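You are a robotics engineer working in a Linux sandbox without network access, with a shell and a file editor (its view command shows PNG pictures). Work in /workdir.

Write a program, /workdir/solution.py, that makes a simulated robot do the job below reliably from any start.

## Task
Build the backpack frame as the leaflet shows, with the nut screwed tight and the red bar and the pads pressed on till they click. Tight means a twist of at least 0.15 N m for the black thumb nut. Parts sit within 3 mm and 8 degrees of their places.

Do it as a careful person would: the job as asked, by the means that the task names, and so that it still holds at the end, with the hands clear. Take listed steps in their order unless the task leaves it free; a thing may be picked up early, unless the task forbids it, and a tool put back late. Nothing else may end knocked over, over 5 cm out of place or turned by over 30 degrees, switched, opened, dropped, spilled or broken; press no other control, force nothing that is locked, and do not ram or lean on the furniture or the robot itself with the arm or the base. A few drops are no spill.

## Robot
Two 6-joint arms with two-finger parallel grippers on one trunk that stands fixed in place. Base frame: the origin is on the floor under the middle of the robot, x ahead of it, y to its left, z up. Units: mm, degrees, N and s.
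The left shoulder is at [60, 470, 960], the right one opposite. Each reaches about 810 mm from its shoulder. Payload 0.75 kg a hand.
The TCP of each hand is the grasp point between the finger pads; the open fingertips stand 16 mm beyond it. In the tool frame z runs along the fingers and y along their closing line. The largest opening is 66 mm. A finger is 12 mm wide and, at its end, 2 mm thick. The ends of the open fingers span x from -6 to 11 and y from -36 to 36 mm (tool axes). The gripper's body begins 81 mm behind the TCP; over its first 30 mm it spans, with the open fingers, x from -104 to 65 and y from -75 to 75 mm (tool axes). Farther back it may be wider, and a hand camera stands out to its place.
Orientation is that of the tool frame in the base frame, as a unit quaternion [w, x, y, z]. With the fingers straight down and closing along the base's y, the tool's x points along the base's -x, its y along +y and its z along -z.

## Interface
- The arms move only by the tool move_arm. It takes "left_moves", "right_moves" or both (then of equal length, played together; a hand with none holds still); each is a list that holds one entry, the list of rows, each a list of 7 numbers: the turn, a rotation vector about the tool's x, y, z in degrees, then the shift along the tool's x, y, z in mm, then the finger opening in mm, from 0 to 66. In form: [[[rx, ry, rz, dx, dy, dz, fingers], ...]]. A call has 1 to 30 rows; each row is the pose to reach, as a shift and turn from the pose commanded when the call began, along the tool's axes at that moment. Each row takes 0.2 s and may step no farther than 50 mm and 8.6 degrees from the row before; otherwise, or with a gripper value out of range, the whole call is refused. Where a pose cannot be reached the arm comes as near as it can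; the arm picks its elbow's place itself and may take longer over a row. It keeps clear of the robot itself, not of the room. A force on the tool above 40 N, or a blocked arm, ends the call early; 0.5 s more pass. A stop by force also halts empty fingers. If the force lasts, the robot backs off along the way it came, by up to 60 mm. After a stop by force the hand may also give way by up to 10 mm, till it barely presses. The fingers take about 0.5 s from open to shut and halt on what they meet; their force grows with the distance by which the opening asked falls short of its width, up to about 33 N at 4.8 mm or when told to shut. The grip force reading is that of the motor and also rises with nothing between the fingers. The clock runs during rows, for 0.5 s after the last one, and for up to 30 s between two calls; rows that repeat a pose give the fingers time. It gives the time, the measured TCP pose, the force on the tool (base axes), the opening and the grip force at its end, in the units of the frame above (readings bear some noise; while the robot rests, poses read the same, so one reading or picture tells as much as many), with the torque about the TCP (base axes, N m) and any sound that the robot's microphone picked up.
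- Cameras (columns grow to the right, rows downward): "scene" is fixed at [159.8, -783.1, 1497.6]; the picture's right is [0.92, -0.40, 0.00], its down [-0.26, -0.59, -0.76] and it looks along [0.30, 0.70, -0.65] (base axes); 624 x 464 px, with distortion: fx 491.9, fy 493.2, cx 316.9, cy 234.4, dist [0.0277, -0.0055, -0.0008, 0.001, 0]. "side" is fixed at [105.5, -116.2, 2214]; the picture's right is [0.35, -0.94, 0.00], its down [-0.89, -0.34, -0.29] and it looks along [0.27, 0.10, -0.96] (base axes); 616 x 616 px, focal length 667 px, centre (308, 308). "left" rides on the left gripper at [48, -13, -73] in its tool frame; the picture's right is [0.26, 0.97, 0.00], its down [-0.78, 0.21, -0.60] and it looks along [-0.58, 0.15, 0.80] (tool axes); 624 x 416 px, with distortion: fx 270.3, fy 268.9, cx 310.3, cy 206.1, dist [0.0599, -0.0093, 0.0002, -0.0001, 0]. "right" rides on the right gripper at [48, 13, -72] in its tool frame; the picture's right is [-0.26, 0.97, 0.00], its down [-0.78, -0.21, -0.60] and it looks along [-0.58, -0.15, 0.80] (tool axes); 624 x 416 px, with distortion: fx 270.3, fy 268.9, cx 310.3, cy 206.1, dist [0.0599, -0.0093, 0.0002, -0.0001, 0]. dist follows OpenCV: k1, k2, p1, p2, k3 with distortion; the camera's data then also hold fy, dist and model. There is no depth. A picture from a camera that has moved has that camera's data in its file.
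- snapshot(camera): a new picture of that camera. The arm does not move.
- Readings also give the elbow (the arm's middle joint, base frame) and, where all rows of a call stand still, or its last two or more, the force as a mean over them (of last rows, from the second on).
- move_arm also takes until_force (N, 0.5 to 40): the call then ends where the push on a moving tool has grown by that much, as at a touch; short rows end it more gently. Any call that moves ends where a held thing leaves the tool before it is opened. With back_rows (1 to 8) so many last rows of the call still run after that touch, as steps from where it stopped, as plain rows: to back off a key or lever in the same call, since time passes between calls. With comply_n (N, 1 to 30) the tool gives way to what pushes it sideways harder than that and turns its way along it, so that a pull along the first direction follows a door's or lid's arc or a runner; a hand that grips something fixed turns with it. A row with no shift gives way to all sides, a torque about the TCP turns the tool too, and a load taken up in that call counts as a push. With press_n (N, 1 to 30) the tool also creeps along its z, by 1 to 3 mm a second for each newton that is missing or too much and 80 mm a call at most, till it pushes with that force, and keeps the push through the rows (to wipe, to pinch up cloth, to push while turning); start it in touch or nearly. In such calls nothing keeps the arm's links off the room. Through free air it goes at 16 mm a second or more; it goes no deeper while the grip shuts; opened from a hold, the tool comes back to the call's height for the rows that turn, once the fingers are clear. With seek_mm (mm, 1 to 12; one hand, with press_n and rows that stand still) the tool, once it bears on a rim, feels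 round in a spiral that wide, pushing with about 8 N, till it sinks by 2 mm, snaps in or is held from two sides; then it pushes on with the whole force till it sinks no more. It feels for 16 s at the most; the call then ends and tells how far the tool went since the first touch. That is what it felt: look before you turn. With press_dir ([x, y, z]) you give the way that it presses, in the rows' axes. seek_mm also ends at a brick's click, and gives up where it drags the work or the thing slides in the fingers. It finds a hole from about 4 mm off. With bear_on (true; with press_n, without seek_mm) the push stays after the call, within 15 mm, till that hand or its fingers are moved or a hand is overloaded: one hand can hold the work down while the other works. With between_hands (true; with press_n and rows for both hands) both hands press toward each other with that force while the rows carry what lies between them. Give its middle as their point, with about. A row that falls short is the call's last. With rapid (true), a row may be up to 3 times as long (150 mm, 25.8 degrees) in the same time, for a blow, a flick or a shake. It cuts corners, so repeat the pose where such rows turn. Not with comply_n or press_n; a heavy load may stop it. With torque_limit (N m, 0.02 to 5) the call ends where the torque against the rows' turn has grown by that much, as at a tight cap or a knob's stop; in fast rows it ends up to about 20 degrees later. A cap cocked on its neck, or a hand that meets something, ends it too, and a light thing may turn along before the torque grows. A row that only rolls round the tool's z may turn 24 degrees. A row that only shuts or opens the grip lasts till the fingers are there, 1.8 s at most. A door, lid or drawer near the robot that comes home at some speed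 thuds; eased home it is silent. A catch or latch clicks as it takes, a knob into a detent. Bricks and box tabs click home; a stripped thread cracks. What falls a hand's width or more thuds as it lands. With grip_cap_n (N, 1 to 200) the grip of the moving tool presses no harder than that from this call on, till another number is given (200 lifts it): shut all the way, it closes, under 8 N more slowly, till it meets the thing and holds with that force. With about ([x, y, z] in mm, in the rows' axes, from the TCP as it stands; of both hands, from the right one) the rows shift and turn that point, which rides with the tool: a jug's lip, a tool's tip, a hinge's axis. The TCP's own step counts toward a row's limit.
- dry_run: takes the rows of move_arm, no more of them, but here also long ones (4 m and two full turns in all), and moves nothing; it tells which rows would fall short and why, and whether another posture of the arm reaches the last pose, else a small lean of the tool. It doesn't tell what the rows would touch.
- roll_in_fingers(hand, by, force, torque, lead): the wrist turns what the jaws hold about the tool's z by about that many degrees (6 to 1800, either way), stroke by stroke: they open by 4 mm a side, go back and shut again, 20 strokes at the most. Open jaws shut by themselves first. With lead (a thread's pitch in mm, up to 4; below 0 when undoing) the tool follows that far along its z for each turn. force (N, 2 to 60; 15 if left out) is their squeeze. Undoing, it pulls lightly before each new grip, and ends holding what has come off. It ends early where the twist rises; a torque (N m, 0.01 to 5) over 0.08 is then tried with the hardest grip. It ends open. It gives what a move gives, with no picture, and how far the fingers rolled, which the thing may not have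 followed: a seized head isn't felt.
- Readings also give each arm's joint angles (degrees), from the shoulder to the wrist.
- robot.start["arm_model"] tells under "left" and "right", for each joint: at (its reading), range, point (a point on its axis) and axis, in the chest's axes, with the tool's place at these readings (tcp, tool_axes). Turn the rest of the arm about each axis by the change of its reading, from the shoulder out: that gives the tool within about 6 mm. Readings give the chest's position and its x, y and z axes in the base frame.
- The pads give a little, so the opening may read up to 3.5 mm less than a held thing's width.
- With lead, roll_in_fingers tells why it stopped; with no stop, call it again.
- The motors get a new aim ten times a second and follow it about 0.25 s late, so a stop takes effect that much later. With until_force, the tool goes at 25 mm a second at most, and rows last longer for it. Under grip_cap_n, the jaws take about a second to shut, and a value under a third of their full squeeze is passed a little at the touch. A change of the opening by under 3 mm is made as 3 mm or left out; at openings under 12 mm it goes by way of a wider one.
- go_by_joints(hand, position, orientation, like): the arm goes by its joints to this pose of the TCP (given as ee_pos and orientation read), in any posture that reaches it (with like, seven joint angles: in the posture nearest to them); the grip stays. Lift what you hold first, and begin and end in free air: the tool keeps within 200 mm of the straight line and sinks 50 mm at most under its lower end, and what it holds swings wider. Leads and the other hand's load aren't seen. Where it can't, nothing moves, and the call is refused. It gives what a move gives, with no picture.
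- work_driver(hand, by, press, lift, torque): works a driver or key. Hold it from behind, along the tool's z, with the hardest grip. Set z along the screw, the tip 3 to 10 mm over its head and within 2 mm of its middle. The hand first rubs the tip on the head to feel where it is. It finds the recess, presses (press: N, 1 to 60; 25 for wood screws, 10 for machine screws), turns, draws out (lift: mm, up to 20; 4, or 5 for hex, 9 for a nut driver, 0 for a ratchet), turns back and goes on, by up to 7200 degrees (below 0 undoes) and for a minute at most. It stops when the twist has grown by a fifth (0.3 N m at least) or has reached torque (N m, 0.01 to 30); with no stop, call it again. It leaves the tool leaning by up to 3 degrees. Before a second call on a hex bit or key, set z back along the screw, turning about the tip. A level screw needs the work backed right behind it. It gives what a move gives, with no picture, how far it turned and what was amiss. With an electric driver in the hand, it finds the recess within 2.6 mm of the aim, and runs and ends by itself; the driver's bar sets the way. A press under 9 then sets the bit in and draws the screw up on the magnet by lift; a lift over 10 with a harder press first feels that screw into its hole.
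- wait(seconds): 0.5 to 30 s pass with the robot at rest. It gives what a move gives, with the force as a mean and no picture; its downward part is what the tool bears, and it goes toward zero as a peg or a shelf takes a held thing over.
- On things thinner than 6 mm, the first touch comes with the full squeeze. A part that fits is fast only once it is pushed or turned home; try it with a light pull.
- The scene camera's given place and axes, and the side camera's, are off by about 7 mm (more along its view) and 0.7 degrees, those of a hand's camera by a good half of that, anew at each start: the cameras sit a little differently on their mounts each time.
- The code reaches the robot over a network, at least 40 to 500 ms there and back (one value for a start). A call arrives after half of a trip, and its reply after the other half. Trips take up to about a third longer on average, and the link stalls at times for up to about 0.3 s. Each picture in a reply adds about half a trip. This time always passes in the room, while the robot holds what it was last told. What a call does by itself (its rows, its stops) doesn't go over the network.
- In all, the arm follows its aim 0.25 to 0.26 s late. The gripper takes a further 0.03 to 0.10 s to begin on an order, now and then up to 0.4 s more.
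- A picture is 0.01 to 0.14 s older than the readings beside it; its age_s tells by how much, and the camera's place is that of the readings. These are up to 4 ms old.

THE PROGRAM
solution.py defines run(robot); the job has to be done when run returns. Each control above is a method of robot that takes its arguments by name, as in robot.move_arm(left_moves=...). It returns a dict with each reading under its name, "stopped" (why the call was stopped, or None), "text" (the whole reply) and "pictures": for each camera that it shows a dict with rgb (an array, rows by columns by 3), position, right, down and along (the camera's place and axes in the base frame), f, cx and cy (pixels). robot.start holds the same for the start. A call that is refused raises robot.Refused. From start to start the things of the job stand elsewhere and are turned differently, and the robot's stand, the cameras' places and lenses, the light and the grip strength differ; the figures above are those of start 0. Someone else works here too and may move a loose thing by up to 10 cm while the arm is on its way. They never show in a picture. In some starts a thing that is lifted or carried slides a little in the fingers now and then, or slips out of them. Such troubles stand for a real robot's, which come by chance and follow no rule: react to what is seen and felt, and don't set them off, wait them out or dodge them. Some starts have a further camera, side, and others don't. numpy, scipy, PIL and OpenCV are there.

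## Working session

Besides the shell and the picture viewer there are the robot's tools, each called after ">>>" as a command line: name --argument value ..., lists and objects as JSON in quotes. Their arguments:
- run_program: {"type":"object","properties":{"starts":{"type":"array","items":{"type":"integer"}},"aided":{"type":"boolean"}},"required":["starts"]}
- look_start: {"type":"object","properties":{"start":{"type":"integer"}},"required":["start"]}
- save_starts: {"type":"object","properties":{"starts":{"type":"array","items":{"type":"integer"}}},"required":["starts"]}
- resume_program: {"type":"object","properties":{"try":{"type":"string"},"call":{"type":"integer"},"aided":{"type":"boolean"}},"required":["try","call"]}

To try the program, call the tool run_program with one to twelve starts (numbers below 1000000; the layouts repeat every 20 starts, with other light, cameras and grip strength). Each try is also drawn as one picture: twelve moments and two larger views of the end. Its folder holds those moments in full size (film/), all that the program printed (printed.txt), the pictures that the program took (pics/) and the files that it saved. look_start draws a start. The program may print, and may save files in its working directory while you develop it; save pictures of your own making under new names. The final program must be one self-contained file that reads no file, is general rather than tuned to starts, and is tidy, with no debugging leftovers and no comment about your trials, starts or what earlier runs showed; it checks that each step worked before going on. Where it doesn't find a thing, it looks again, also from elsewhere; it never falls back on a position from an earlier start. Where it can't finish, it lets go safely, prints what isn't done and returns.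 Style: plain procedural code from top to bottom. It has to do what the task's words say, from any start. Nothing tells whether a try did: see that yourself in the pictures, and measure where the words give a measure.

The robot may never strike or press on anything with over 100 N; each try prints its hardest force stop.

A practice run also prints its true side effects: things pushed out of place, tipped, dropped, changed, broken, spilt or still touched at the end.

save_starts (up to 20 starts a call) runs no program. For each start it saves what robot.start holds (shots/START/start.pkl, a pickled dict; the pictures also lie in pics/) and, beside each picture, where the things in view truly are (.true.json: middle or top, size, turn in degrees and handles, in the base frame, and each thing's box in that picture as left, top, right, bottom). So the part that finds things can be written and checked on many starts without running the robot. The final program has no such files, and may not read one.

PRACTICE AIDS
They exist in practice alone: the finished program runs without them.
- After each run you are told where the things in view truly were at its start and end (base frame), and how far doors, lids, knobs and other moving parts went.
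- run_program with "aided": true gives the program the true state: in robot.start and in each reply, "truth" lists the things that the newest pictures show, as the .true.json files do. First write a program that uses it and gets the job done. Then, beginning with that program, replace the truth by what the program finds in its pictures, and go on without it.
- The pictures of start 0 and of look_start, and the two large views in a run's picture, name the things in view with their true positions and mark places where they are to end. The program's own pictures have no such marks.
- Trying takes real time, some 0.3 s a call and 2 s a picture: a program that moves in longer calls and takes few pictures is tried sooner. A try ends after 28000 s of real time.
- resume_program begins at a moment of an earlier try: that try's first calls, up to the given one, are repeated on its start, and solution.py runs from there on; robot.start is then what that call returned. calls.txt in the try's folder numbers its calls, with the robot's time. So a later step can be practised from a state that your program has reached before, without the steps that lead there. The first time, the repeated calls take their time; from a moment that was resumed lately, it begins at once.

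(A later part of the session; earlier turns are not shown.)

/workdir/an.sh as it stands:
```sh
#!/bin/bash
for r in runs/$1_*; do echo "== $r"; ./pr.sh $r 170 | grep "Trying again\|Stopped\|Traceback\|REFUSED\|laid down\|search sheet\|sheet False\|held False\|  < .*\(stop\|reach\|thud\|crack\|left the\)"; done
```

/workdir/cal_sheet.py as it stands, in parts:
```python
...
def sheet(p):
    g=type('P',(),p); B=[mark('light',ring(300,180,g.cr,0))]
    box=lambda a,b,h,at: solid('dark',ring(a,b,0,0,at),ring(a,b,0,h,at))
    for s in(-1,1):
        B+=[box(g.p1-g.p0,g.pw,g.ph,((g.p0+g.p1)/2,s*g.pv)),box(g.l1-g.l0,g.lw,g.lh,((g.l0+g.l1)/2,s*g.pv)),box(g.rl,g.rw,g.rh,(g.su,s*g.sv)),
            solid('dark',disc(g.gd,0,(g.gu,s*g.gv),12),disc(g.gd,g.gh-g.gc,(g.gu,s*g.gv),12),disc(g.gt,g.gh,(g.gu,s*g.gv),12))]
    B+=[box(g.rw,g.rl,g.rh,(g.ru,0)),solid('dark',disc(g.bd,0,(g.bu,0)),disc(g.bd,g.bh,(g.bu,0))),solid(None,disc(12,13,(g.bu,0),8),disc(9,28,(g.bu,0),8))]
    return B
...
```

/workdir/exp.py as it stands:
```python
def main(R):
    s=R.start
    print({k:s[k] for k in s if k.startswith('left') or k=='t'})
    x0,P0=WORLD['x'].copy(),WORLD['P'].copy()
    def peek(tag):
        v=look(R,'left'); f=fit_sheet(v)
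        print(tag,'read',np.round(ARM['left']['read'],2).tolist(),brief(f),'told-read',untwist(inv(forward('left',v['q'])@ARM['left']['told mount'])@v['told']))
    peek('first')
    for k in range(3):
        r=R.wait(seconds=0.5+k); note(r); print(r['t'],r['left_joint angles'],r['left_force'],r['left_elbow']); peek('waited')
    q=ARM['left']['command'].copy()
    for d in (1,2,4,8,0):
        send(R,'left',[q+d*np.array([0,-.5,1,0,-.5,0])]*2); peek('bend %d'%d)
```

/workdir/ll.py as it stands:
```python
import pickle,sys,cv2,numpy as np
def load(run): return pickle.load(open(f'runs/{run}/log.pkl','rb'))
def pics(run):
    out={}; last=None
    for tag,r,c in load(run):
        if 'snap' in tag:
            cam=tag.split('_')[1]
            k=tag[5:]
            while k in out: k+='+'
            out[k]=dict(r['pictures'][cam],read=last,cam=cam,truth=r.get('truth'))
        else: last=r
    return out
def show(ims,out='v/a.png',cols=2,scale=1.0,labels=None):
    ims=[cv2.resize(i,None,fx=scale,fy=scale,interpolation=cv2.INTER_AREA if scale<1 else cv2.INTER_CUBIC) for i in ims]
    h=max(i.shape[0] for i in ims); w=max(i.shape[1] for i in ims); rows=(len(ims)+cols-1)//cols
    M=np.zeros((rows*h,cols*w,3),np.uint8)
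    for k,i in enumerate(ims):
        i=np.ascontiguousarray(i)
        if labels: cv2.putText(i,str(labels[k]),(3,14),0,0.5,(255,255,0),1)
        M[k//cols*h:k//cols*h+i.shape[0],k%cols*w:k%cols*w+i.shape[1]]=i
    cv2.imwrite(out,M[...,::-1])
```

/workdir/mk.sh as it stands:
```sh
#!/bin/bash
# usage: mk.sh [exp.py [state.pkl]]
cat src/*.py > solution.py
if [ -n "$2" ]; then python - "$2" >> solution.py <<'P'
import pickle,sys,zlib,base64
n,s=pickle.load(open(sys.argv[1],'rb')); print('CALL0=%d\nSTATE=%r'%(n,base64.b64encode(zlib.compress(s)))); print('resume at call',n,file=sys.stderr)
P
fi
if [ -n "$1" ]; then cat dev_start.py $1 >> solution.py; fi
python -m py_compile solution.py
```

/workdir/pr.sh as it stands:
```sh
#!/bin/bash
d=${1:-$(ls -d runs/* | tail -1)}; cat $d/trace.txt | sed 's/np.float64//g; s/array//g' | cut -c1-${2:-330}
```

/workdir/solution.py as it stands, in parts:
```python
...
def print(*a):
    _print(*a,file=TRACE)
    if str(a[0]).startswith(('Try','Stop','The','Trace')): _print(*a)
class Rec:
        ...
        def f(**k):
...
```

>>> run_program --starts '[224,225,226,227,229,230,231,232,233,234]' --aided true

```text
start 224: the program ran to its end; ended at 917 s after 510 calls; force stops 0; side effects: none; picture: runs/061_start224/film.png
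truly, at the start (base frame, mm): frame stay middle [575.0, -406.0, 761.0], turned 115.0 degrees; frame stay middle [600.0, -460.0, 761.0], turned 115.0 degrees; teal hip plate middle [580.0, 300.0, 758.0], turned -90.0 degrees; red top bar middle [585.0, 215.0, 756.0], turned -90.0 degrees; black thumb nut middle [468.0, 193.0, 754.0], turned 90.0 degrees; shoulder pad middle [449.0, 335.0, 757.0], turned 113.0 degrees; shoulder pad middle [355.0, 360.0, 754.0], turned -53.0 degrees; lumbar pad middle [373.0, 142.0, 756.0], turned -175.0 degrees; pad board middle [520.0, 255.0, 748.0], turned -90.0 degrees; backpack frame sheet middle [520.0, -20.0, 755.0], turned -90.0 degrees
truly, at the end (base frame, mm): frame stay middle [454.0, -15.0, 749.0], turned 180.0 degrees; frame stay middle [578.0, -16.0, 749.0], turned 180.0 degrees; teal hip plate middle [517.0, 56.0, 759.0], turned -91.0 degrees; red top bar middle [516.0, -148.0, 752.0], turned -90.0 degrees; black thumb nut middle [516.0, 56.0, 768.0], turned 177.0 degrees; shoulder pad middle [543.0, -88.0, 753.0], turned -90.0 degrees; shoulder pad middle [489.0, -88.0, 753.0], turned 90.0 degrees; lumbar pad middle [516.0, -8.0, 755.0], turned -90.0 degrees; pad board middle [520.0, 255.0, 748.0], turned -90.0 degrees; stay board middle [588.0, -434.0, 750.0], turned -65.0 degrees; backpack frame sheet middle [516.0, -26.0, 755.0], turned -90.0 degrees
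The frame is built.

start 225: the program ran to its end; ended at 932 s after 495 calls; force stops 0; side effects: none; picture: runs/061_start225/film.png
truly, at the start (base frame, mm): frame stay middle [577.0, -287.0, 761.0], turned 105.0 degrees; frame stay middle [593.0, -345.0, 761.0], turned 105.0 degrees; teal hip plate middle [630.0, 400.0, 758.0], turned -90.0 degrees; red top bar middle [635.0, 315.0, 756.0], turned -90.0 degrees; black thumb nut middle [518.0, 293.0, 754.0], turned 90.0 degrees; shoulder pad middle [498.0, 403.0, 757.0], turned -90.0 degrees; shoulder pad middle [428.0, 396.0, 757.0], turned -22.0 degrees; lumbar pad middle [450.0, 308.0, 759.0], turned 0.0 degrees; pad board middle [570.0, 355.0, 748.0], turned -90.0 degrees; backpack frame sheet middle [570.0, 80.0, 755.0], turned -90.0 degrees
truly, at the end (base frame, mm): frame stay middle [503.0, 83.0, 749.0], turned 179.0 degrees; frame stay middle [627.0, 80.0, 749.0], turned 179.0 degrees; teal hip plate middle [566.0, 154.0, 759.0], turned -91.0 degrees; red top bar middle [563.0, -50.0, 752.0], turned -91.0 degrees; black thumb nut middle [566.0, 154.0, 768.0], turned -89.0 degrees; shoulder pad middle [537.0, 10.0, 753.0], turned 89.0 degrees; shoulder pad middle [591.0, 9.0, 753.0], turned 89.0 degrees; lumbar pad middle [565.0, 90.0, 755.0], turned 89.0 degrees; pad board middle [570.0, 355.0, 748.0], turned -90.0 degrees; stay board middle [586.0, -317.0, 750.0], turned -75.0 degrees; backpack frame sheet middle [565.0, 72.0, 755.0], turned -91.0 degrees; teal cord lock barrel middle [710.0, -645.0, 764.0], turned -90.0 degrees
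The frame is built.

start 226: the program ran to its end; ended at 971 s after 515 calls; force stops 0; side effects: none; picture: runs/061_start226/film.png
truly, at the start (base frame, mm): frame stay middle [554.0, -297.0, 761.0], turned 107.0 degrees; frame stay middle [572.0, -354.0, 761.0], turned 107.0 degrees; teal hip plate middle [580.0, 400.0, 758.0], turned -90.0 degrees; red top bar middle [596.0, 326.0, 756.0], turned 77.0 degrees; black thumb nut middle [461.0, 337.0, 754.0], turned -48.0 degrees; shoulder pad middle [448.0, 403.0, 757.0], turned -90.0 degrees; shoulder pad middle [377.0, 370.0, 757.0], turned -23.0 degrees; lumbar pad middle [381.0, 283.0, 759.0], turned 175.0 degrees; pad board middle [520.0, 355.0, 748.0], turned -90.0 degrees; backpack frame sheet middle [520.0, 80.0, 755.0], turned -90.0 degrees
truly, at the end (base frame, mm): frame stay middle [456.0, 85.0, 749.0], turned 179.0 degrees; frame stay middle [579.0, 83.0, 749.0], turned 178.0 degrees; teal hip plate middle [520.0, 156.0, 759.0], turned -92.0 degrees; red top bar middle [515.0, -48.0, 752.0], turned -91.0 degrees; black thumb nut middle [520.0, 156.0, 768.0], turned 100.0 degrees; shoulder pad middle [489.0, 13.0, 753.0], turned 89.0 degrees; shoulder pad middle [543.0, 11.0, 753.0], turned 89.0 degrees; lumbar pad middle [518.0, 92.0, 755.0], turned -91.0 degrees; pad board middle [520.0, 355.0, 748.0], turned -90.0 degrees; stay board middle [563.0, -327.0, 750.0], turned -73.0 degrees; backpack frame sheet middle [518.0, 74.0, 755.0], turned -91.0 degrees; teal cord lock barrel middle [660.0, -645.0, 764.0], turned -90.0 degrees
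Trying again: the bar is not where it was
The frame is built.

start 227: the program ran to its end; ended at 872 s after 484 calls; force stops 0; side effects: none; picture: runs/061_start227/film.png
truly, at the start (base frame, mm): frame stay middle [484.0, -422.0, 761.0], turned 90.0 degrees; frame stay middle [484.0, -482.0, 761.0], turned 90.0 degrees; teal hip plate middle [530.0, 300.0, 758.0], turned -90.0 degrees; red top bar middle [535.0, 215.0, 756.0], turned -90.0 degrees; black thumb nut middle [418.0, 193.0, 754.0], turned 90.0 degrees; shoulder pad middle [398.0, 303.0, 757.0], turned -90.0 degrees; shoulder pad middle [306.0, 375.0, 749.0], turned 45.0 degrees; lumbar pad middle [350.0, 208.0, 759.0], turned 0.0 degrees; pad board middle [470.0, 255.0, 748.0], turned -90.0 degrees; backpack frame sheet middle [470.0, -20.0, 755.0], turned -90.0 degrees; leaflet middle [708.0, -82.0, 873.0], turned -80.0 degrees
truly, at the end (base frame, mm): frame stay middle [404.0, -4.0, 749.0], turned -180.0 degrees; frame stay middle [527.0, -5.0, 749.0], turned -180.0 degrees; teal hip plate middle [466.0, 66.0, 759.0], turned -91.0 degrees; red top bar middle [465.0, -138.0, 752.0], turned -90.0 degrees; black thumb nut middle [465.0, 66.0, 768.0], turned -173.0 degrees; shoulder pad middle [492.0, -78.0, 753.0], turned 90.0 degrees; shoulder pad middle [438.0, -78.0, 753.0], turned 90.0 degrees; lumbar pad middle [465.0, 2.0, 755.0], turned 90.0 degrees; stay board middle [484.0, -453.0, 750.0], turned -90.0 degrees; pad board middle [470.0, 255.0, 748.0], turned -90.0 degrees; backpack frame sheet middle [465.0, -16.0, 755.0], turned -90.0 degrees; teal cord lock barrel middle [610.0, -745.0, 764.0], turned -90.0 degrees
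Trying again: the nut is not where it was
The frame is built.

start 229: the program ran to its end; ended at 924 s after 471 calls; force stops 0; side effects: none; picture: runs/061_start229/film.png
truly, at the start (base frame, mm): frame stay middle [505.0, -336.0, 761.0], turned 101.0 degrees; frame stay middle [516.0, -395.0, 761.0], turned 101.0 degrees; teal hip plate middle [532.0, 360.0, 758.0], turned -89.0 degrees; red top bar middle [538.0, 275.0, 756.0], turned -89.0 degrees; black thumb nut middle [440.0, 205.0, 746.0], turned -180.0 degrees; shoulder pad middle [400.0, 361.0, 757.0], turned -89.0 degrees; shoulder pad middle [319.0, 331.0, 757.0], turned 177.0 degrees; lumbar pad middle [318.0, 218.0, 758.0], turned 142.0 degrees; backpack frame sheet middle [470.0, 30.0, 755.0], turned -90.0 degrees; pad board middle [472.0, 314.0, 748.0], turned -89.0 degrees
truly, at the end (base frame, mm): frame stay middle [398.0, 44.0, 749.0], turned 178.0 degrees; frame stay middle [522.0, 40.0, 749.0], turned 178.0 degrees; teal hip plate middle [463.0, 113.0, 759.0], turned -93.0 degrees; red top bar middle [454.0, -91.0, 752.0], turned -92.0 degrees; black thumb nut middle [463.0, 113.0, 768.0], turned 26.0 degrees; shoulder pad middle [430.0, -30.0, 753.0], turned 88.0 degrees; shoulder pad middle [484.0, -32.0, 753.0], turned -93.0 degrees; lumbar pad middle [460.0, 49.0, 755.0], turned -92.0 degrees; pad board middle [472.0, 314.0, 748.0], turned -89.0 degrees; stay board middle [511.0, -366.0, 750.0], turned -79.0 degrees; teal cord lock barrel middle [610.0, -695.0, 764.0], turned -90.0 degrees; backpack frame sheet middle [459.0, 31.0, 755.0], turned -92.0 degrees; red cord lock barrel middle [670.0, -695.0, 764.0], turned -90.0 degrees
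The frame is built.

start 230: the program ran to its end; ended at 859 s after 446 calls; force stops 0; side effects: none; picture: runs/061_start230/film.png
truly, at the start (base frame, mm): frame stay middle [501.0, -360.0, 761.0], turned 103.0 degrees; frame stay middle [514.0, -419.0, 761.0], turned 103.0 degrees; teal hip plate middle [530.0, 350.0, 758.0], turned -90.0 degrees; red top bar middle [547.0, 244.0, 756.0], turned 95.0 degrees; black thumb nut middle [413.0, 286.0, 754.0], turned -169.0 degrees; shoulder pad middle [398.0, 353.0, 757.0], turned -90.0 degrees; shoulder pad middle [306.0, 343.0, 755.0], turned 174.0 degrees; lumbar pad middle [330.0, 254.0, 759.0], turned 74.0 degrees; backpack frame sheet middle [470.0, 30.0, 755.0], turned -90.0 degrees; pad board middle [470.0, 305.0, 748.0], turned -90.0 degrees
truly, at the end (base frame, mm): frame stay middle [400.0, 43.0, 749.0], turned 179.0 degrees; frame stay middle [524.0, 41.0, 749.0], turned 179.0 degrees; teal hip plate middle [463.0, 113.0, 759.0], turned -91.0 degrees; red top bar middle [459.0, -91.0, 752.0], turned -91.0 degrees; black thumb nut middle [462.0, 112.0, 768.0], turned -21.0 degrees; shoulder pad middle [433.0, -31.0, 753.0], turned 89.0 degrees; shoulder pad middle [487.0, -32.0, 753.0], turned -91.0 degrees; lumbar pad middle [461.0, 49.0, 755.0], turned 89.0 degrees; pad board middle [470.0, 305.0, 748.0], turned -90.0 degrees; stay board middle [508.0, -391.0, 750.0], turned -77.0 degrees; backpack frame sheet middle [461.0, 31.0, 755.0], turned -91.0 degrees
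Trying again: the bar cannot be fitted as it is held
The frame is built.

start 231: the program ran to its end; ended at 763 s after 428 calls; force stops 0; side effects: none; picture: runs/061_start231/film.png
truly, at the start (base frame, mm): frame stay middle [475.0, -302.0, 761.0], turned 96.0 degrees; frame stay middle [481.0, -362.0, 761.0], turned 96.0 degrees; teal hip plate middle [530.0, 400.0, 758.0], turned -90.0 degrees; red top bar middle [523.0, 265.0, 756.0], turned 92.0 degrees; black thumb nut middle [454.0, 333.0, 754.0], turned 166.0 degrees; shoulder pad middle [405.0, 391.0, 757.0], turned 93.0 degrees; shoulder pad middle [338.0, 479.0, 749.0], turned -21.0 degrees; lumbar pad middle [332.0, 302.0, 759.0], turned -63.0 degrees; backpack frame sheet middle [470.0, 80.0, 755.0], turned -90.0 degrees; pad board middle [470.0, 355.0, 748.0], turned -90.0 degrees
truly, at the end (base frame, mm): frame stay middle [406.0, 91.0, 749.0], turned 179.0 degrees; frame stay middle [530.0, 88.0, 749.0], turned 179.0 degrees; teal hip plate middle [470.0, 159.0, 759.0], turned -92.0 degrees; red top bar middle [466.0, -44.0, 752.0], turned -91.0 degrees; black thumb nut middle [469.0, 160.0, 768.0], turned -91.0 degrees; shoulder pad middle [494.0, 15.0, 753.0], turned 88.0 degrees; shoulder pad middle [440.0, 16.0, 753.0], turned -92.0 degrees; lumbar pad middle [468.0, 96.0, 755.0], turned -91.0 degrees; pad board middle [470.0, 355.0, 748.0], turned -90.0 degrees; stay board middle [478.0, -333.0, 750.0], turned -84.0 degrees; backpack frame sheet middle [468.0, 78.0, 755.0], turned -91.0 degrees; red cord lock barrel middle [670.0, -645.0, 764.0], turned -90.0 degrees; barrel block middle [670.0, -645.0, 746.0], turned -90.0 degrees
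The frame is built.

start 232: the program ran to its end; ended at 844 s after 453 calls; force stops 0; side effects: none; picture: runs/061_start232/film.png
truly, at the start (base frame, mm): frame stay middle [558.0, -375.0, 761.0], turned 70.0 degrees; frame stay middle [538.0, -431.0, 761.0], turned 70.0 degrees; teal hip plate middle [530.0, 350.0, 758.0], turned -90.0 degrees; red top bar middle [535.0, 265.0, 756.0], turned -90.0 degrees; black thumb nut middle [418.0, 243.0, 754.0], turned 90.0 degrees; shoulder pad middle [404.0, 376.0, 757.0], turned -115.0 degrees; shoulder pad middle [322.0, 179.0, 749.0], turned -42.0 degrees; lumbar pad middle [310.0, 271.0, 758.0], turned 83.0 degrees; backpack frame sheet middle [470.0, 30.0, 755.0], turned -90.0 degrees; pad board middle [470.0, 305.0, 748.0], turned -90.0 degrees; leaflet middle [755.0, -42.0, 873.0], turned -88.0 degrees
truly, at the end (base frame, mm): frame stay middle [402.0, 39.0, 749.0], turned -180.0 degrees; frame stay middle [526.0, 39.0, 749.0], turned -180.0 degrees; teal hip plate middle [462.0, 109.0, 759.0], turned -90.0 degrees; red top bar middle [464.0, -95.0, 752.0], turned -89.0 degrees; black thumb nut middle [463.0, 109.0, 768.0], turned -122.0 degrees; shoulder pad middle [436.0, -35.0, 753.0], turned -90.0 degrees; shoulder pad middle [490.0, -35.0, 753.0], turned 90.0 degrees; lumbar pad middle [463.0, 45.0, 755.0], turned 90.0 degrees; pad board middle [470.0, 305.0, 748.0], turned -90.0 degrees; stay board middle [548.0, -404.0, 750.0], turned -110.0 degrees; teal cord lock barrel middle [610.0, -695.0, 764.0], turned -90.0 degrees; backpack frame sheet middle [463.0, 27.0, 755.0], turned -90.0 degrees; red cord lock barrel middle [670.0, -695.0, 764.0], turned -90.0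 degrees
Trying again: the bar is not where it was
The frame is built.

start 233: the program ran to its end; ended at 965 s after 538 calls; force stops 0; side effects: none; picture: runs/061_start233/film.png
truly, at the start (base frame, mm): frame stay middle [591.0, -419.0, 761.0], turned 68.0 degrees; frame stay middle [568.0, -475.0, 761.0], turned 68.0 degrees; teal hip plate middle [580.0, 300.0, 758.0], turned -90.0 degrees; red top bar middle [584.0, 185.0, 756.0], turned -73.0 degrees; black thumb nut middle [460.0, 214.0, 754.0], turned -97.0 degrees; shoulder pad middle [448.0, 303.0, 757.0], turned -90.0 degrees; shoulder pad middle [393.0, 350.0, 756.0], turned -73.0 degrees; lumbar pad middle [376.0, 181.0, 759.0], turned -100.0 degrees; pad board middle [520.0, 255.0, 748.0], turned -90.0 degrees; backpack frame sheet middle [520.0, -20.0, 755.0], turned -90.0 degrees; stay board middle [579.0, -448.0, 750.0], turned -112.0 degrees
truly, at the end (base frame, mm): frame stay middle [448.0, -11.0, 749.0], turned 178.0 degrees; frame stay middle [572.0, -16.0, 749.0], turned 178.0 degrees; teal hip plate middle [512.0, 56.0, 759.0], turned -93.0 degrees; red top bar middle [505.0, -147.0, 752.0], turned -92.0 degrees; black thumb nut middle [513.0, 56.0, 768.0], turned -8.0 degrees; shoulder pad middle [534.0, -89.0, 753.0], turned 87.0 degrees; shoulder pad middle [480.0, -86.0, 753.0], turned 88.0 degrees; lumbar pad middle [510.0, -8.0, 755.0], turned -92.0 degrees; pad board middle [520.0, 255.0, 748.0], turned -90.0 degrees; stay board middle [579.0, -448.0, 750.0], turned -112.0 degrees; backpack frame sheet middle [509.0, -26.0, 755.0], turned -92.0 degrees
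Trying again: the stay is not home in its pocket
The frame is built.

start 234: the program ran to its end; ended at 995 s after 524 calls; force stops 0; side effects: none; picture: runs/061_start234/film.png
truly, at the start (base frame, mm): frame stay middle [569.0, -334.0, 761.0], turned 75.0 degrees; frame stay middle [554.0, -393.0, 761.0], turned 75.0 degrees; teal hip plate middle [630.0, 350.0, 758.0], turned -90.0 degrees; red top bar middle [524.0, 283.0, 756.0], turned 92.0 degrees; black thumb nut middle [626.0, 211.0, 752.0], turned 82.0 degrees; shoulder pad middle [498.0, 353.0, 757.0], turned -90.0 degrees; shoulder pad middle [497.0, 432.0, 749.0], turned -15.0 degrees; lumbar pad middle [417.0, 210.0, 757.0], turned -105.0 degrees; pad board middle [570.0, 305.0, 748.0], turned -90.0 degrees; backpack frame sheet middle [570.0, 30.0, 755.0], turned -90.0 degrees
truly, at the end (base frame, mm): frame stay middle [509.0, 43.0, 749.0], turned 177.0 degrees; frame stay middle [633.0, 36.0, 749.0], turned 177.0 degrees; teal hip plate middle [574.0, 111.0, 759.0], turned -93.0 degrees; red top bar middle [564.0, -93.0, 752.0], turned -92.0 degrees; black thumb nut middle [574.0, 111.0, 768.0], turned 141.0 degrees; shoulder pad middle [594.0, -34.0, 753.0], turned 87.0 degrees; shoulder pad middle [540.0, -32.0, 753.0], turned 87.0 degrees; lumbar pad middle [571.0, 47.0, 755.0], turned -93.0 degrees; stay board middle [561.0, -365.0, 750.0], turned -105.0 degrees; pad board middle [570.0, 305.0, 748.0], turned -90.0 degrees; backpack frame sheet middle [570.0, 29.0, 755.0], turned -93.0 degrees
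Trying again: the nut cannot be fitted as it is held
The frame is built.
```

```bash
cd /workdir && ./an.sh 061 | cut -c1-170; ./mk.sh && grep -c "" solution.py && grep -n "truth\|pickle\|open(" solution.py
```

```text
== runs/061_start224
  laid down lumbar pad [ 506.0  392.0  740.7]/165.0/0.0
== runs/061_start225
  search sheet
== runs/061_start226
  search sheet
Trying again: the bar is not where it was
== runs/061_start227
Trying again: the nut is not where it was
== runs/061_start229
== runs/061_start230
  laid down bar [ 602.0  434.0  740.1]/-15.0/0.0
Trying again: the bar cannot be fitted as it is held
== runs/061_start231
== runs/061_start232
Trying again: the bar is not where it was
== runs/061_start233
Trying again: the stay is not home in its pocket
== runs/061_start234
  laid down nut [ 536.0  182.0  740.1]/-90.0/0.0
Trying again: the nut cannot be fitted as it is held
1978
```

>>> run_program --starts '[1000,1001,1002,1003,1004,1005,1006,1007,1008,1009]'

```text
start 1000: the program ran to its end; ended at 831 s after 442 calls; force stops 0; side effects: none; picture: runs/062_start1000/film.png
truly, at the start (base frame, mm): frame stay middle [585.0, -385.0, 761.0], turned 66.0 degrees; frame stay middle [560.0, -440.0, 761.0], turned 66.0 degrees; teal hip plate middle [591.0, 373.0, 758.0], turned -94.0 degrees; red top bar middle [591.0, 288.0, 756.0], turned -94.0 degrees; black thumb nut middle [480.0, 293.0, 754.0], turned 68.0 degrees; shoulder pad middle [459.0, 384.0, 757.0], turned -94.0 degrees; shoulder pad middle [374.0, 395.0, 756.0], turned 106.0 degrees; lumbar pad middle [387.0, 297.0, 759.0], turned -14.0 degrees; pad board middle [528.0, 331.0, 748.0], turned -94.0 degrees; backpack frame sheet middle [520.0, 30.0, 755.0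], turned -90.0 degrees
truly, at the end (base frame, mm): frame stay middle [454.0, 40.0, 749.0], turned -180.0 degrees; frame stay middle [579.0, 41.0, 749.0], turned -180.0 degrees; teal hip plate middle [516.0, 112.0, 759.0], turned -90.0 degrees; red top bar middle [517.0, -93.0, 752.0], turned -90.0 degrees; black thumb nut middle [516.0, 111.0, 768.0], turned -155.0 degrees; shoulder pad middle [543.0, -32.0, 753.0], turned 90.0 degrees; shoulder pad middle [489.0, -33.0, 753.0], turned -90.0 degrees; lumbar pad middle [516.0, 47.0, 755.0], turned 90.0 degrees; pad board middle [529.0, 331.0, 748.0], turned -94.0 degrees; stay board middle [572.0, -414.0, 750.0], turned -114.0 degrees; backpack frame sheet middle [516.0, 29.0, 755.0], turned -90.0 degrees; teal cord lock barrel middle [660.0, -695.0, 764.0], turned -90.0 degrees
Trying again: the nut is not where it was
The frame is built.

start 1001: the program ran to its end; ended at 966 s after 505 calls; force stops 0; side effects: none; picture: runs/062_start1001/film.png
truly, at the start (base frame, mm): frame stay middle [492.0, -385.0, 761.0], turned 98.0 degrees; frame stay middle [500.0, -444.0, 761.0], turned 98.0 degrees; teal hip plate middle [580.0, 350.0, 758.0], turned -90.0 degrees; red top bar middle [585.0, 265.0, 756.0], turned -90.0 degrees; black thumb nut middle [387.0, 149.0, 746.0], turned -113.0 degrees; shoulder pad middle [448.0, 353.0, 757.0], turned -90.0 degrees; shoulder pad middle [382.0, 425.0, 749.0], turned -1.0 degrees; lumbar pad middle [363.0, 218.0, 758.0], turned 67.0 degrees; pad board middle [520.0, 305.0, 748.0], turned -90.0 degrees; backpack frame sheet middle [520.0, 30.0, 755.0], turned -90.0 degrees
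truly, at the end (base frame, mm): frame stay middle [464.0, 42.0, 749.0], turned -177.0 degrees; frame stay middle [587.0, 49.0, 749.0], turned -177.0 degrees; teal hip plate middle [521.0, 116.0, 759.0], turned 92.0 degrees; red top bar middle [532.0, -88.0, 752.0], turned -87.0 degrees; black thumb nut middle [522.0, 116.0, 768.0], turned -118.0 degrees; shoulder pad middle [556.0, -27.0, 753.0], turned -87.0 degrees; shoulder pad middle [502.0, -29.0, 753.0], turned -87.0 degrees; lumbar pad middle [525.0, 52.0, 755.0], turned -87.0 degrees; stay board middle [496.0, -416.0, 750.0], turned -82.0 degrees; pad board middle [520.0, 305.0, 748.0], turned -90.0 degrees; backpack frame sheet middle [526.0, 34.0, 755.0], turned -87.0 degrees; teal cord lock barrel middle [660.0, -695.0, 764.0], turned -90.0 degrees
The frame is built.

start 1002: the program ran to its end; ended at 927 s after 449 calls; force stops 0; side effects: none; picture: runs/062_start1002/film.png
truly, at the start (base frame, mm): frame stay middle [505.0, -365.0, 761.0], turned 89.0 degrees; frame stay middle [504.0, -425.0, 761.0], turned 89.0 degrees; teal hip plate middle [541.0, 363.0, 758.0], turned -93.0 degrees; red top bar middle [540.0, 278.0, 756.0], turned -93.0 degrees; black thumb nut middle [404.0, 279.0, 754.0], turned -3.0 degrees; shoulder pad middle [409.0, 374.0, 757.0], turned -93.0 degrees; shoulder pad middle [346.0, 378.0, 757.0], turned -93.0 degrees; lumbar pad middle [321.0, 258.0, 759.0], turned -106.0 degrees; backpack frame sheet middle [470.0, 30.0, 755.0], turned -90.0 degrees; pad board middle [478.0, 322.0, 748.0], turned -93.0 degrees; leaflet middle [772.0, -52.0, 873.0], turned -87.0 degrees
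truly, at the end (base frame, mm): frame stay middle [404.0, 36.0, 749.0], turned 179.0 degrees; frame stay middle [528.0, 33.0, 749.0], turned 179.0 degrees; teal hip plate middle [468.0, 106.0, 759.0], turned -92.0 degrees; red top bar middle [463.0, -98.0, 752.0], turned -91.0 degrees; black thumb nut middle [468.0, 106.0, 768.0], turned 165.0 degrees; shoulder pad middle [492.0, -39.0, 753.0], turned 89.0 degrees; shoulder pad middle [438.0, -37.0, 753.0], turned 89.0 degrees; lumbar pad middle [467.0, 42.0, 755.0], turned -91.0 degrees; pad board middle [478.0, 322.0, 748.0], turned -93.0 degrees; stay board middle [504.0, -396.0, 750.0], turned -91.0 degrees; teal cord lock barrel middle [610.0, -695.0, 764.0], turned -90.0 degrees; backpack frame sheet middle [466.0, 24.0, 755.0], turned -91.0 degrees
The frame is built.

start 1003: the program ran to its end; ended at 985 s after 484 calls; force stops 0; side effects: none; picture: runs/062_start1003/film.png
truly, at the start (base frame, mm): frame stay middle [594.0, -354.0, 761.0], turned 97.0 degrees; frame stay middle [601.0, -413.0, 761.0], turned 97.0 degrees; teal hip plate middle [598.0, 373.0, 758.0], turned -89.0 degrees; red top bar middle [605.0, 288.0, 756.0], turned -89.0 degrees; black thumb nut middle [496.0, 251.0, 754.0], turned 126.0 degrees; shoulder pad middle [466.0, 373.0, 757.0], turned -89.0 degrees; shoulder pad middle [403.0, 372.0, 757.0], turned -89.0 degrees; lumbar pad middle [420.0, 277.0, 759.0], turned 1.0 degrees; pad board middle [539.0, 327.0, 748.0], turned -89.0 degrees; backpack frame sheet middle [520.0, 30.0, 755.0], turned -90.0 degrees
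truly, at the end (base frame, mm): frame stay middle [454.0, 47.0, 749.0], turned 177.0 degrees; frame stay middle [578.0, 42.0, 749.0], turned 177.0 degrees; teal hip plate middle [519.0, 116.0, 759.0], turned -93.0 degrees; red top bar middle [508.0, -88.0, 752.0], turned -93.0 degrees; black thumb nut middle [519.0, 115.0, 768.0], turned -87.0 degrees; shoulder pad middle [484.0, -27.0, 753.0], turned 87.0 degrees; shoulder pad middle [538.0, -30.0, 753.0], turned 87.0 degrees; lumbar pad middle [515.0, 51.0, 755.0], turned 87.0 degrees; pad board middle [539.0, 327.0, 748.0], turned -89.0 degrees; stay board middle [598.0, -385.0, 750.0], turned -83.0 degrees; backpack frame sheet middle [514.0, 33.0, 755.0], turned -93.0 degrees; teal cord lock barrel middle [660.0, -695.0, 764.0], turned -90.0 degrees
Trying again: the nut is not where it was
The frame is built.

start 1004: the program ran to its end; ended at 947 s after 519 calls; force stops 0; side effects: none; picture: runs/062_start1004/film.png
truly, at the start (base frame, mm): frame stay middle [575.0, -406.0, 761.0], turned 115.0 degrees; frame stay middle [600.0, -460.0, 761.0], turned 115.0 degrees; teal hip plate middle [580.0, 300.0, 758.0], turned -90.0 degrees; red top bar middle [585.0, 215.0, 756.0], turned -90.0 degrees; black thumb nut middle [468.0, 193.0, 754.0], turned 90.0 degrees; shoulder pad middle [449.0, 335.0, 757.0], turned 113.0 degrees; shoulder pad middle [355.0, 360.0, 754.0], turned -53.0 degrees; lumbar pad middle [373.0, 142.0, 756.0], turned -175.0 degrees; pad board middle [520.0, 255.0, 748.0], turned -90.0 degrees; backpack frame sheet middle [520.0, -20.0, 755.0], turned -90.0 degrees
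truly, at the end (base frame, mm): frame stay middle [457.0, -11.0, 749.0], turned 180.0 degrees; frame stay middle [581.0, -12.0, 749.0], turned 179.0 degrees; teal hip plate middle [520.0, 59.0, 759.0], turned -91.0 degrees; red top bar middle [518.0, -145.0, 752.0], turned -90.0 degrees; black thumb nut middle [520.0, 59.0, 768.0], turned 166.0 degrees; shoulder pad middle [545.0, -85.0, 753.0], turned -91.0 degrees; shoulder pad middle [491.0, -85.0, 753.0], turned 90.0 degrees; lumbar pad middle [519.0, -5.0, 755.0], turned -90.0 degrees; pad board middle [520.0, 255.0, 748.0], turned -90.0 degrees; stay board middle [588.0, -434.0, 750.0], turned -65.0 degrees
The frame is built.

start 1005: the program ran to its end; ended at 857 s after 477 calls; force stops 0; side effects: none; picture: runs/062_start1005/film.png
truly, at the start (base frame, mm): frame stay middle [577.0, -288.0, 761.0], turned 105.0 degrees; frame stay middle [593.0, -346.0, 761.0], turned 105.0 degrees; teal hip plate middle [630.0, 400.0, 758.0], turned -90.0 degrees; red top bar middle [635.0, 315.0, 756.0], turned -90.0 degrees; black thumb nut middle [518.0, 293.0, 754.0], turned 90.0 degrees; shoulder pad middle [498.0, 403.0, 757.0], turned -90.0 degrees; shoulder pad middle [428.0, 396.0, 757.0], turned -22.0 degrees; lumbar pad middle [450.0, 308.0, 759.0], turned 0.0 degrees; pad board middle [570.0, 355.0, 748.0], turned -90.0 degrees; backpack frame sheet middle [570.0, 80.0, 755.0], turned -90.0 degrees
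truly, at the end (base frame, mm): frame stay middle [505.0, 89.0, 749.0], turned -179.0 degrees; frame stay middle [630.0, 90.0, 749.0], turned -179.0 degrees; teal hip plate middle [566.0, 160.0, 759.0], turned -90.0 degrees; red top bar middle [569.0, -43.0, 752.0], turned -89.0 degrees; black thumb nut middle [566.0, 161.0, 768.0], turned -111.0 degrees; shoulder pad middle [541.0, 16.0, 753.0], turned 91.0 degrees; shoulder pad middle [595.0, 17.0, 753.0], turned 90.0 degrees; lumbar pad middle [567.0, 97.0, 755.0], turned 91.0 degrees; pad board middle [570.0, 355.0, 748.0], turned -90.0 degrees; stay board middle [585.0, -318.0, 750.0], turned -75.0 degrees; backpack frame sheet middle [567.0, 79.0, 755.0], turned -89.0 degrees; teal cord lock barrel middle [710.0, -645.0, 764.0], turned -90.0 degrees
Trying again: the nut is not where it was
The frame is built.

start 1006: the program ran to its end; ended at 814 s after 450 calls; force stops 0; side effects: none; picture: runs/062_start1006/film.png
truly, at the start (base frame, mm): frame stay middle [554.0, -297.0, 761.0], turned 107.0 degrees; frame stay middle [572.0, -354.0, 761.0], turned 107.0 degrees; teal hip plate middle [580.0, 400.0, 758.0], turned -90.0 degrees; red top bar middle [596.0, 326.0, 756.0], turned 77.0 degrees; black thumb nut middle [461.0, 337.0, 754.0], turned -48.0 degrees; shoulder pad middle [448.0, 403.0, 757.0], turned -90.0 degrees; shoulder pad middle [377.0, 370.0, 757.0], turned -23.0 degrees; lumbar pad middle [381.0, 283.0, 759.0], turned 175.0 degrees; pad board middle [520.0, 355.0, 748.0], turned -90.0 degrees; backpack frame sheet middle [520.0, 80.0, 755.0], turned -90.0 degrees
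truly, at the end (base frame, mm): frame stay middle [451.0, 84.0, 749.0], turned 180.0 degrees; frame stay middle [575.0, 83.0, 749.0], turned 180.0 degrees; teal hip plate middle [513.0, 155.0, 759.0], turned -91.0 degrees; red top bar middle [512.0, -50.0, 752.0], turned -90.0 degrees; black thumb nut middle [513.0, 154.0, 768.0], turned 97.0 degrees; shoulder pad middle [485.0, 11.0, 753.0], turned 90.0 degrees; shoulder pad middle [539.0, 10.0, 753.0], turned 90.0 degrees; lumbar pad middle [513.0, 90.0, 755.0], turned -90.0 degrees; pad board middle [520.0, 355.0, 748.0], turned -90.0 degrees; stay board middle [563.0, -327.0, 750.0], turned -73.0 degrees; backpack frame sheet middle [512.0, 72.0, 755.0], turned -90.0 degrees; teal cord lock barrel middle [660.0, -645.0, 764.0], turned -90.0 degrees
Trying again: the nut is not where it was
The frame is built.

start 1007: the program ran to its end; ended at 854 s after 480 calls; force stops 0; side effects: none; picture: runs/062_start1007/film.png
truly, at the start (base frame, mm): frame stay middle [484.0, -422.0, 761.0], turned 90.0 degrees; frame stay middle [484.0, -482.0, 761.0], turned 90.0 degrees; teal hip plate middle [530.0, 300.0, 758.0], turned -90.0 degrees; red top bar middle [535.0, 215.0, 756.0], turned -90.0 degrees; black thumb nut middle [418.0, 193.0, 754.0], turned 90.0 degrees; shoulder pad middle [398.0, 303.0, 757.0], turned -90.0 degrees; shoulder pad middle [306.0, 375.0, 749.0], turned 45.0 degrees; lumbar pad middle [350.0, 208.0, 759.0], turned 0.0 degrees; backpack frame sheet middle [470.0, -20.0, 755.0], turned -90.0 degrees; pad board middle [470.0, 255.0, 748.0], turned -90.0 degrees
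truly, at the end (base frame, mm): frame stay middle [400.0, -7.0, 749.0], turned 177.0 degrees; frame stay middle [524.0, -14.0, 749.0], turned 177.0 degrees; teal hip plate middle [466.0, 60.0, 759.0], turned -94.0 degrees; red top bar middle [455.0, -144.0, 752.0], turned -93.0 degrees; black thumb nut middle [466.0, 60.0, 768.0], turned -180.0 degrees; shoulder pad middle [485.0, -85.0, 753.0], turned 87.0 degrees; shoulder pad middle [431.0, -82.0, 753.0], turned 87.0 degrees; lumbar pad middle [462.0, -4.0, 755.0], turned 87.0 degrees; stay board middle [484.0, -452.0, 750.0], turned -90.0 degrees; pad board middle [470.0, 255.0, 748.0], turned -90.0 degrees; backpack frame sheet middle [461.0, -22.0, 755.0], turned -93.0 degrees; teal cord lock barrel middle [610.0, -745.0, 764.0], turned -90.0 degrees
Trying again: the plate slipped out of the fingers
Trying again: the nut is not where it was
The frame is built.

start 1008: the program ran to its end; ended at 1008 s after 536 calls; force stops 0; side effects: none; picture: runs/062_start1008/film.png
truly, at the start (base frame, mm): frame stay middle [557.0, -279.0, 761.0], turned 78.0 degrees; frame stay middle [545.0, -338.0, 761.0], turned 78.0 degrees; teal hip plate middle [630.0, 400.0, 758.0], turned -90.0 degrees; red top bar middle [635.0, 315.0, 756.0], turned -90.0 degrees; black thumb nut middle [518.0, 293.0, 754.0], turned 90.0 degrees; shoulder pad middle [498.0, 403.0, 757.0], turned -90.0 degrees; shoulder pad middle [411.0, 471.0, 753.0], turned 101.0 degrees; lumbar pad middle [427.0, 272.0, 759.0], turned 96.0 degrees; pad board middle [570.0, 355.0, 748.0], turned -90.0 degrees; backpack frame sheet middle [570.0, 80.0, 755.0], turned -90.0 degrees
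truly, at the end (base frame, mm): frame stay middle [506.0, 85.0, 749.0], turned 178.0 degrees; frame stay middle [629.0, 82.0, 749.0], turned 178.0 degrees; teal hip plate middle [571.0, 156.0, 759.0], turned -93.0 degrees; red top bar middle [564.0, -49.0, 752.0], turned -92.0 degrees; black thumb nut middle [570.0, 155.0, 768.0], turned -121.0 degrees; shoulder pad middle [593.0, 10.0, 753.0], turned 88.0 degrees; shoulder pad middle [539.0, 12.0, 753.0], turned 88.0 degrees; lumbar pad middle [568.0, 91.0, 755.0], turned 88.0 degrees; stay board middle [551.0, -310.0, 750.0], turned -102.0 degrees; pad board middle [570.0, 355.0, 748.0], turned -90.0 degrees; backpack frame sheet middle [568.0, 73.0, 755.0], turned -92.0 degrees; teal cord lock barrel middle [710.0, -645.0, 764.0], turned -90.0 degrees
Trying again: the plate slipped out of the fingers
The frame is built.

start 1009: the program ran to its end; ended at 865 s after 477 calls; force stops 0; side effects: none; picture: runs/062_start1009/film.png
truly, at the start (base frame, mm): frame stay middle [505.0, -336.0, 761.0], turned 101.0 degrees; frame stay middle [516.0, -395.0, 761.0], turned 101.0 degrees; teal hip plate middle [532.0, 360.0, 758.0], turned -89.0 degrees; red top bar middle [538.0, 275.0, 756.0], turned -89.0 degrees; black thumb nut middle [440.0, 205.0, 746.0], turned -180.0 degrees; shoulder pad middle [400.0, 361.0, 757.0], turned -89.0 degrees; shoulder pad middle [319.0, 331.0, 757.0], turned 177.0 degrees; lumbar pad middle [318.0, 218.0, 758.0], turned 142.0 degrees; pad board middle [472.0, 314.0, 748.0], turned -89.0 degrees; backpack frame sheet middle [470.0, 30.0, 755.0], turned -90.0 degrees
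truly, at the end (base frame, mm): frame stay middle [400.0, 44.0, 749.0], turned 179.0 degrees; frame stay middle [525.0, 42.0, 749.0], turned 178.0 degrees; teal hip plate middle [465.0, 114.0, 759.0], turned -92.0 degrees; red top bar middle [460.0, -90.0, 752.0], turned -91.0 degrees; black thumb nut middle [465.0, 114.0, 768.0], turned 36.0 degrees; shoulder pad middle [434.0, -30.0, 753.0], turned 89.0 degrees; shoulder pad middle [488.0, -31.0, 753.0], turned -91.0 degrees; lumbar pad middle [463.0, 50.0, 755.0], turned -91.0 degrees; pad board middle [472.0, 314.0, 748.0], turned -89.0 degrees; stay board middle [511.0, -366.0, 750.0], turned -79.0 degrees; teal cord lock barrel middle [610.0, -695.0, 764.0], turned -90.0 degrees; backpack frame sheet middle [463.0, 32.0, 755.0], turned -91.0 degrees
The frame is built.
```

```bash
cd /workdir && cp solution.py final_062.py && cat > endcheck.py <<'E'
import sys,numpy as np
# each row: start, sheet(x,y,yaw), stay, stay, plate, bar, nut, shoulder, shoulder, lumbar  as (x,y,z,yaw)
seats={'stay':[(-11.5,-62),(-11.5,62)],'plate':[(-82,0)],'bar':[(122,0)],'nut':[(-82,0)],'shoulder':[(62,27),(62,-27)],'lumbar':[(-18,0)]}
Z=dict(stay=749,plate=759,bar=752,nut=768,shoulder=753,lumbar=755); Y=dict(stay=90,plate=0,bar=0,shoulder=0,lumbar=0)
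for line in open(sys.argv[1]):
    v=list(map(float,line.split())); n,(sx,sy,sa),P=int(v[0]),v[1:4],np.reshape(v[4:],(8,4)); c,s=np.cos(np.radians(sa)),np.sin(np.radians(sa)); out=[]
    for name,(x,y,z,a) in zip('stay stay plate bar nut shoulder shoulder lumbar'.split(),P):
        u=np.array([c*(x-sx)+s*(y-sy),c*(y-sy)-s*(x-sx)]); per=360 if name=='bar' else 180
        out.append((min(np.linalg.norm(u-q) for q in seats[name]),z-Z[name],0 if name=='nut' else (a-sa-Y[name]+per/2)%per-per/2))
    o=np.abs(out); print(n,'worst shift %.1f mm, height %.0f, turn %.0f'%tuple(o.max(0)),np.round(o[:,0],1))
E
cat > e062.txt <<'E'
1000 516 29 -90 454 40 749 -180 579 41 749 -180 516 112 759 -90 517 -93 752 -90 516 111 768 0 543 -32 753 90 489 -33 753 -90 516 47 755 90
1001 526 34 -87 464 42 749 -177 587 49 749 -177 521 116 759 92 532 -88 752 -87 522 116 768 0 556 -27 753 -87 502 -29 753 -87 525 52 755 -87
1002 466 24 -91 404 36 749 179 528 33 749 179 468 106 759 -92 463 -98 752 -91 468 106 768 0 492 -39 753 89 438 -37 753 89 467 42 755 -91
1003 514 33 -93 454 47 749 177 578 42 749 177 519 116 759 -93 508 -88 752 -93 519 115 768 0 484 -27 753 87 538 -30 753 87 515 51 755 87
1004 519 -23 -90 457 -11 749 180 581 -12 749 179 520 59 759 -91 518 -145 752 -90 520 59 768 0 545 -85 753 -91 491 -85 753 90 519 -5 755 -90
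1005 567 79 -89 505 89 749 -179 630 90 749 -179 566 160 759 -90 569 -43 752 -89 566 161 768 0 541 16 753 91 595 17 753 90 567 97 755 91
1006 512 72 -90 451 84 749 180 575 83 749 180 513 155 759 -91 512 -50 752 -90 513 154 768 0 485 11 753 90 539 10 753 90 513 90 755 -90
1007 461 -22 -93 400 -7 749 177 524 -14 749 177 466 60 759 -94 455 -144 752 -93 466 60 768 0 485 -85 753 87 431 -82 753 87 462 -4 755 87
1008 568 73 -92 506 85 749 178 629 82 749 178 571 156 759 -93 564 -49 752 -92 570 155 768 0 593 10 753 88 539 12 753 88 568 91 755 88
1009 463 32 -91 400 44 749 179 525 42 749 178 465 114 759 -92 460 -90 752 -91 465 114 768 0 434 -30 753 89 488 -31 753 -91 463 50 755 -91
E
python endcheck.py e062.txt; ls runs/062_start1000/film; ls runs/062_start1000/pics | wc -l
python - <<'E'
import ll,glob,numpy as np
from PIL import Image
ims=[];lab=[]
for n in (1000,1003,1005,1006,1007):
    fs=sorted(glob.glob(f'/workdir/runs/062_start{n}/film/*'))
    print(n,[f.split('/')[-1] for f in fs])
E
```

```text
1000 worst shift 1.1 mm, height 0, turn 0 [0.5 1.1 1.  1.  0.  1.  0.  0. ]
1001 worst shift 0.7 mm, height 0, turn 1 [0.6 0.4 0.7 0.4 0.3 0.5 0.4 0.1]
1002 worst shift 1.4 mm, height 0, turn 1 [0.6 1.4 0.6 0.9 0.6 0.5 0.5 0.7]
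1003 worst shift 1.7 mm, height 0, turn 0 [1.5 1.7 1.3 0.9 0.7 0.5 0.4 0.1]
1004 worst shift 1.0 mm, height 0, turn 1 [0.5 0.5 1.  1.  1.  1.  1.  0. ]
1005 worst shift 2.0 mm, height 0, turn 1 [0.5 2.  1.1 0.1 0.4 0.5 0.5 0.3]
1006 worst shift 1.4 mm, height 0, turn 1 [1.1 1.1 1.4 0.  1.  1.  0.  1. ]
1007 worst shift 0.7 mm, height 0, turn 1 [0.4 0.5 0.7 0.4 0.7 0.4 0.5 0.1]
1008 worst shift 1.7 mm, height 0, turn 1 [1.7 1.4 1.1 0.3 0.9 0.2 0.1 0.6]
1009 worst shift 1.3 mm, height 0, turn 1 [1.3 0.5 0.6 0.9 0.6 1.  1.1 0.3]
00_0s.png
01_31s.png
02_85s.png
03_112s.png
04_157s.png
05_198s.png
06_287s.png
07_356s.png
08_487s.png
09_603s.png
10_785s.png
11_831s.png
182
1000 ['00_0s.png', '01_31s.png', '02_85s.png', '03_112s.png', '04_157s.png', '05_198s.png', '06_287s.png', '07_356s.png', '08_487s.png', '09_603s.png', '10_785s.png', '11_831s.png']
1003 ['00_0s.png', '01_43s.png', '02_66s.png', '03_117s.png', '04_168s.png', '05_240s.png', '06_304s.png', '07_424s.png', '08_587s.png', '09_766s.png', '10_851s.png', '11_985s.png']
1005 ['00_0s.png', '01_30s.png', '02_83s.png', '03_111s.png', '04_159s.png', '05_203s.png', '06_288s.png', '07_360s.png', '08_495s.png', '09_613s.png', '10_798s.png', '11_857s.png']
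1006 ['00_0s.png', '01_32s.png', '02_81s.png', '03_106s.png', '04_153s.png', '05_195s.png', '06_270s.png', '07_334s.png', '08_463s.png', '09_571s.png', '10_745s.png', '11_814s.png']
1007 ['00_0s.png', '01_43s.png', '02_81s.png', '03_127s.png', '04_158s.png', '05_218s.png', '06_273s.png', '07_376s.png', '08_465s.png', '09_643s.png', '10_755s.png', '11_854s.png']
```

```bash
cd /workdir && cat ll.py; python - <<'E'
import ll,glob,numpy as np
from PIL import Image
ims=[];lab=[]
for n in (1000,1003,1005,1006,1007):
    fs=sorted(glob.glob(f'/workdir/runs/062_start{n}/film/*'))
    for k in (0,4,5,6,7):
        im=np.array(Image.open(fs[k]).convert('RGB')); h,w=im.shape[:2]
        ims.append(im[int(h*.45):,int(w*.15):int(w*.7)]); lab.append(f'{n} '+fs[k].split('/')[-1])
print(im.shape)
ll.show(ims,cols=5,labels=lab,scale=1)
E
```

```text
import pickle,sys,cv2,numpy as np
def load(run): return pickle.load(open(f'runs/{run}/log.pkl','rb'))
def pics(run):
    out={}; last=None
    for tag,r,c in load(run):
        if 'snap' in tag:
            cam=tag.split('_')[1]
            k=tag[5:]
            while k in out: k+='+'
            out[k]=dict(r['pictures'][cam],read=last,cam=cam,truth=r.get('truth'))
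        else: last=r
    return out
def show(ims,out='v/a.png',cols=2,scale=1.0,labels=None):
    ims=[cv2.resize(i,None,fx=scale,fy=scale,interpolation=cv2.INTER_AREA if scale<1 else cv2.INTER_CUBIC) for i in ims]
    h=max(i.shape[0] for i in ims); w=max(i.shape[1] for i in ims); rows=(len(ims)+cols-1)//cols
    M=np.zeros((rows*h,cols*w,3),np.uint8)
    for k,i in enumerate(ims):
        i=np.ascontiguousarray(i)
        if labels: cv2.putText(i,str(labels[k]),(3,14),0,0.5,(255,255,0),1)
        M[k//cols*h:k//cols*h+i.shape[0],k%cols*w:k%cols*w+i.shape[1]]=i
    cv2.imwrite(out,M[...,::-1])
(400, 640, 3)
```

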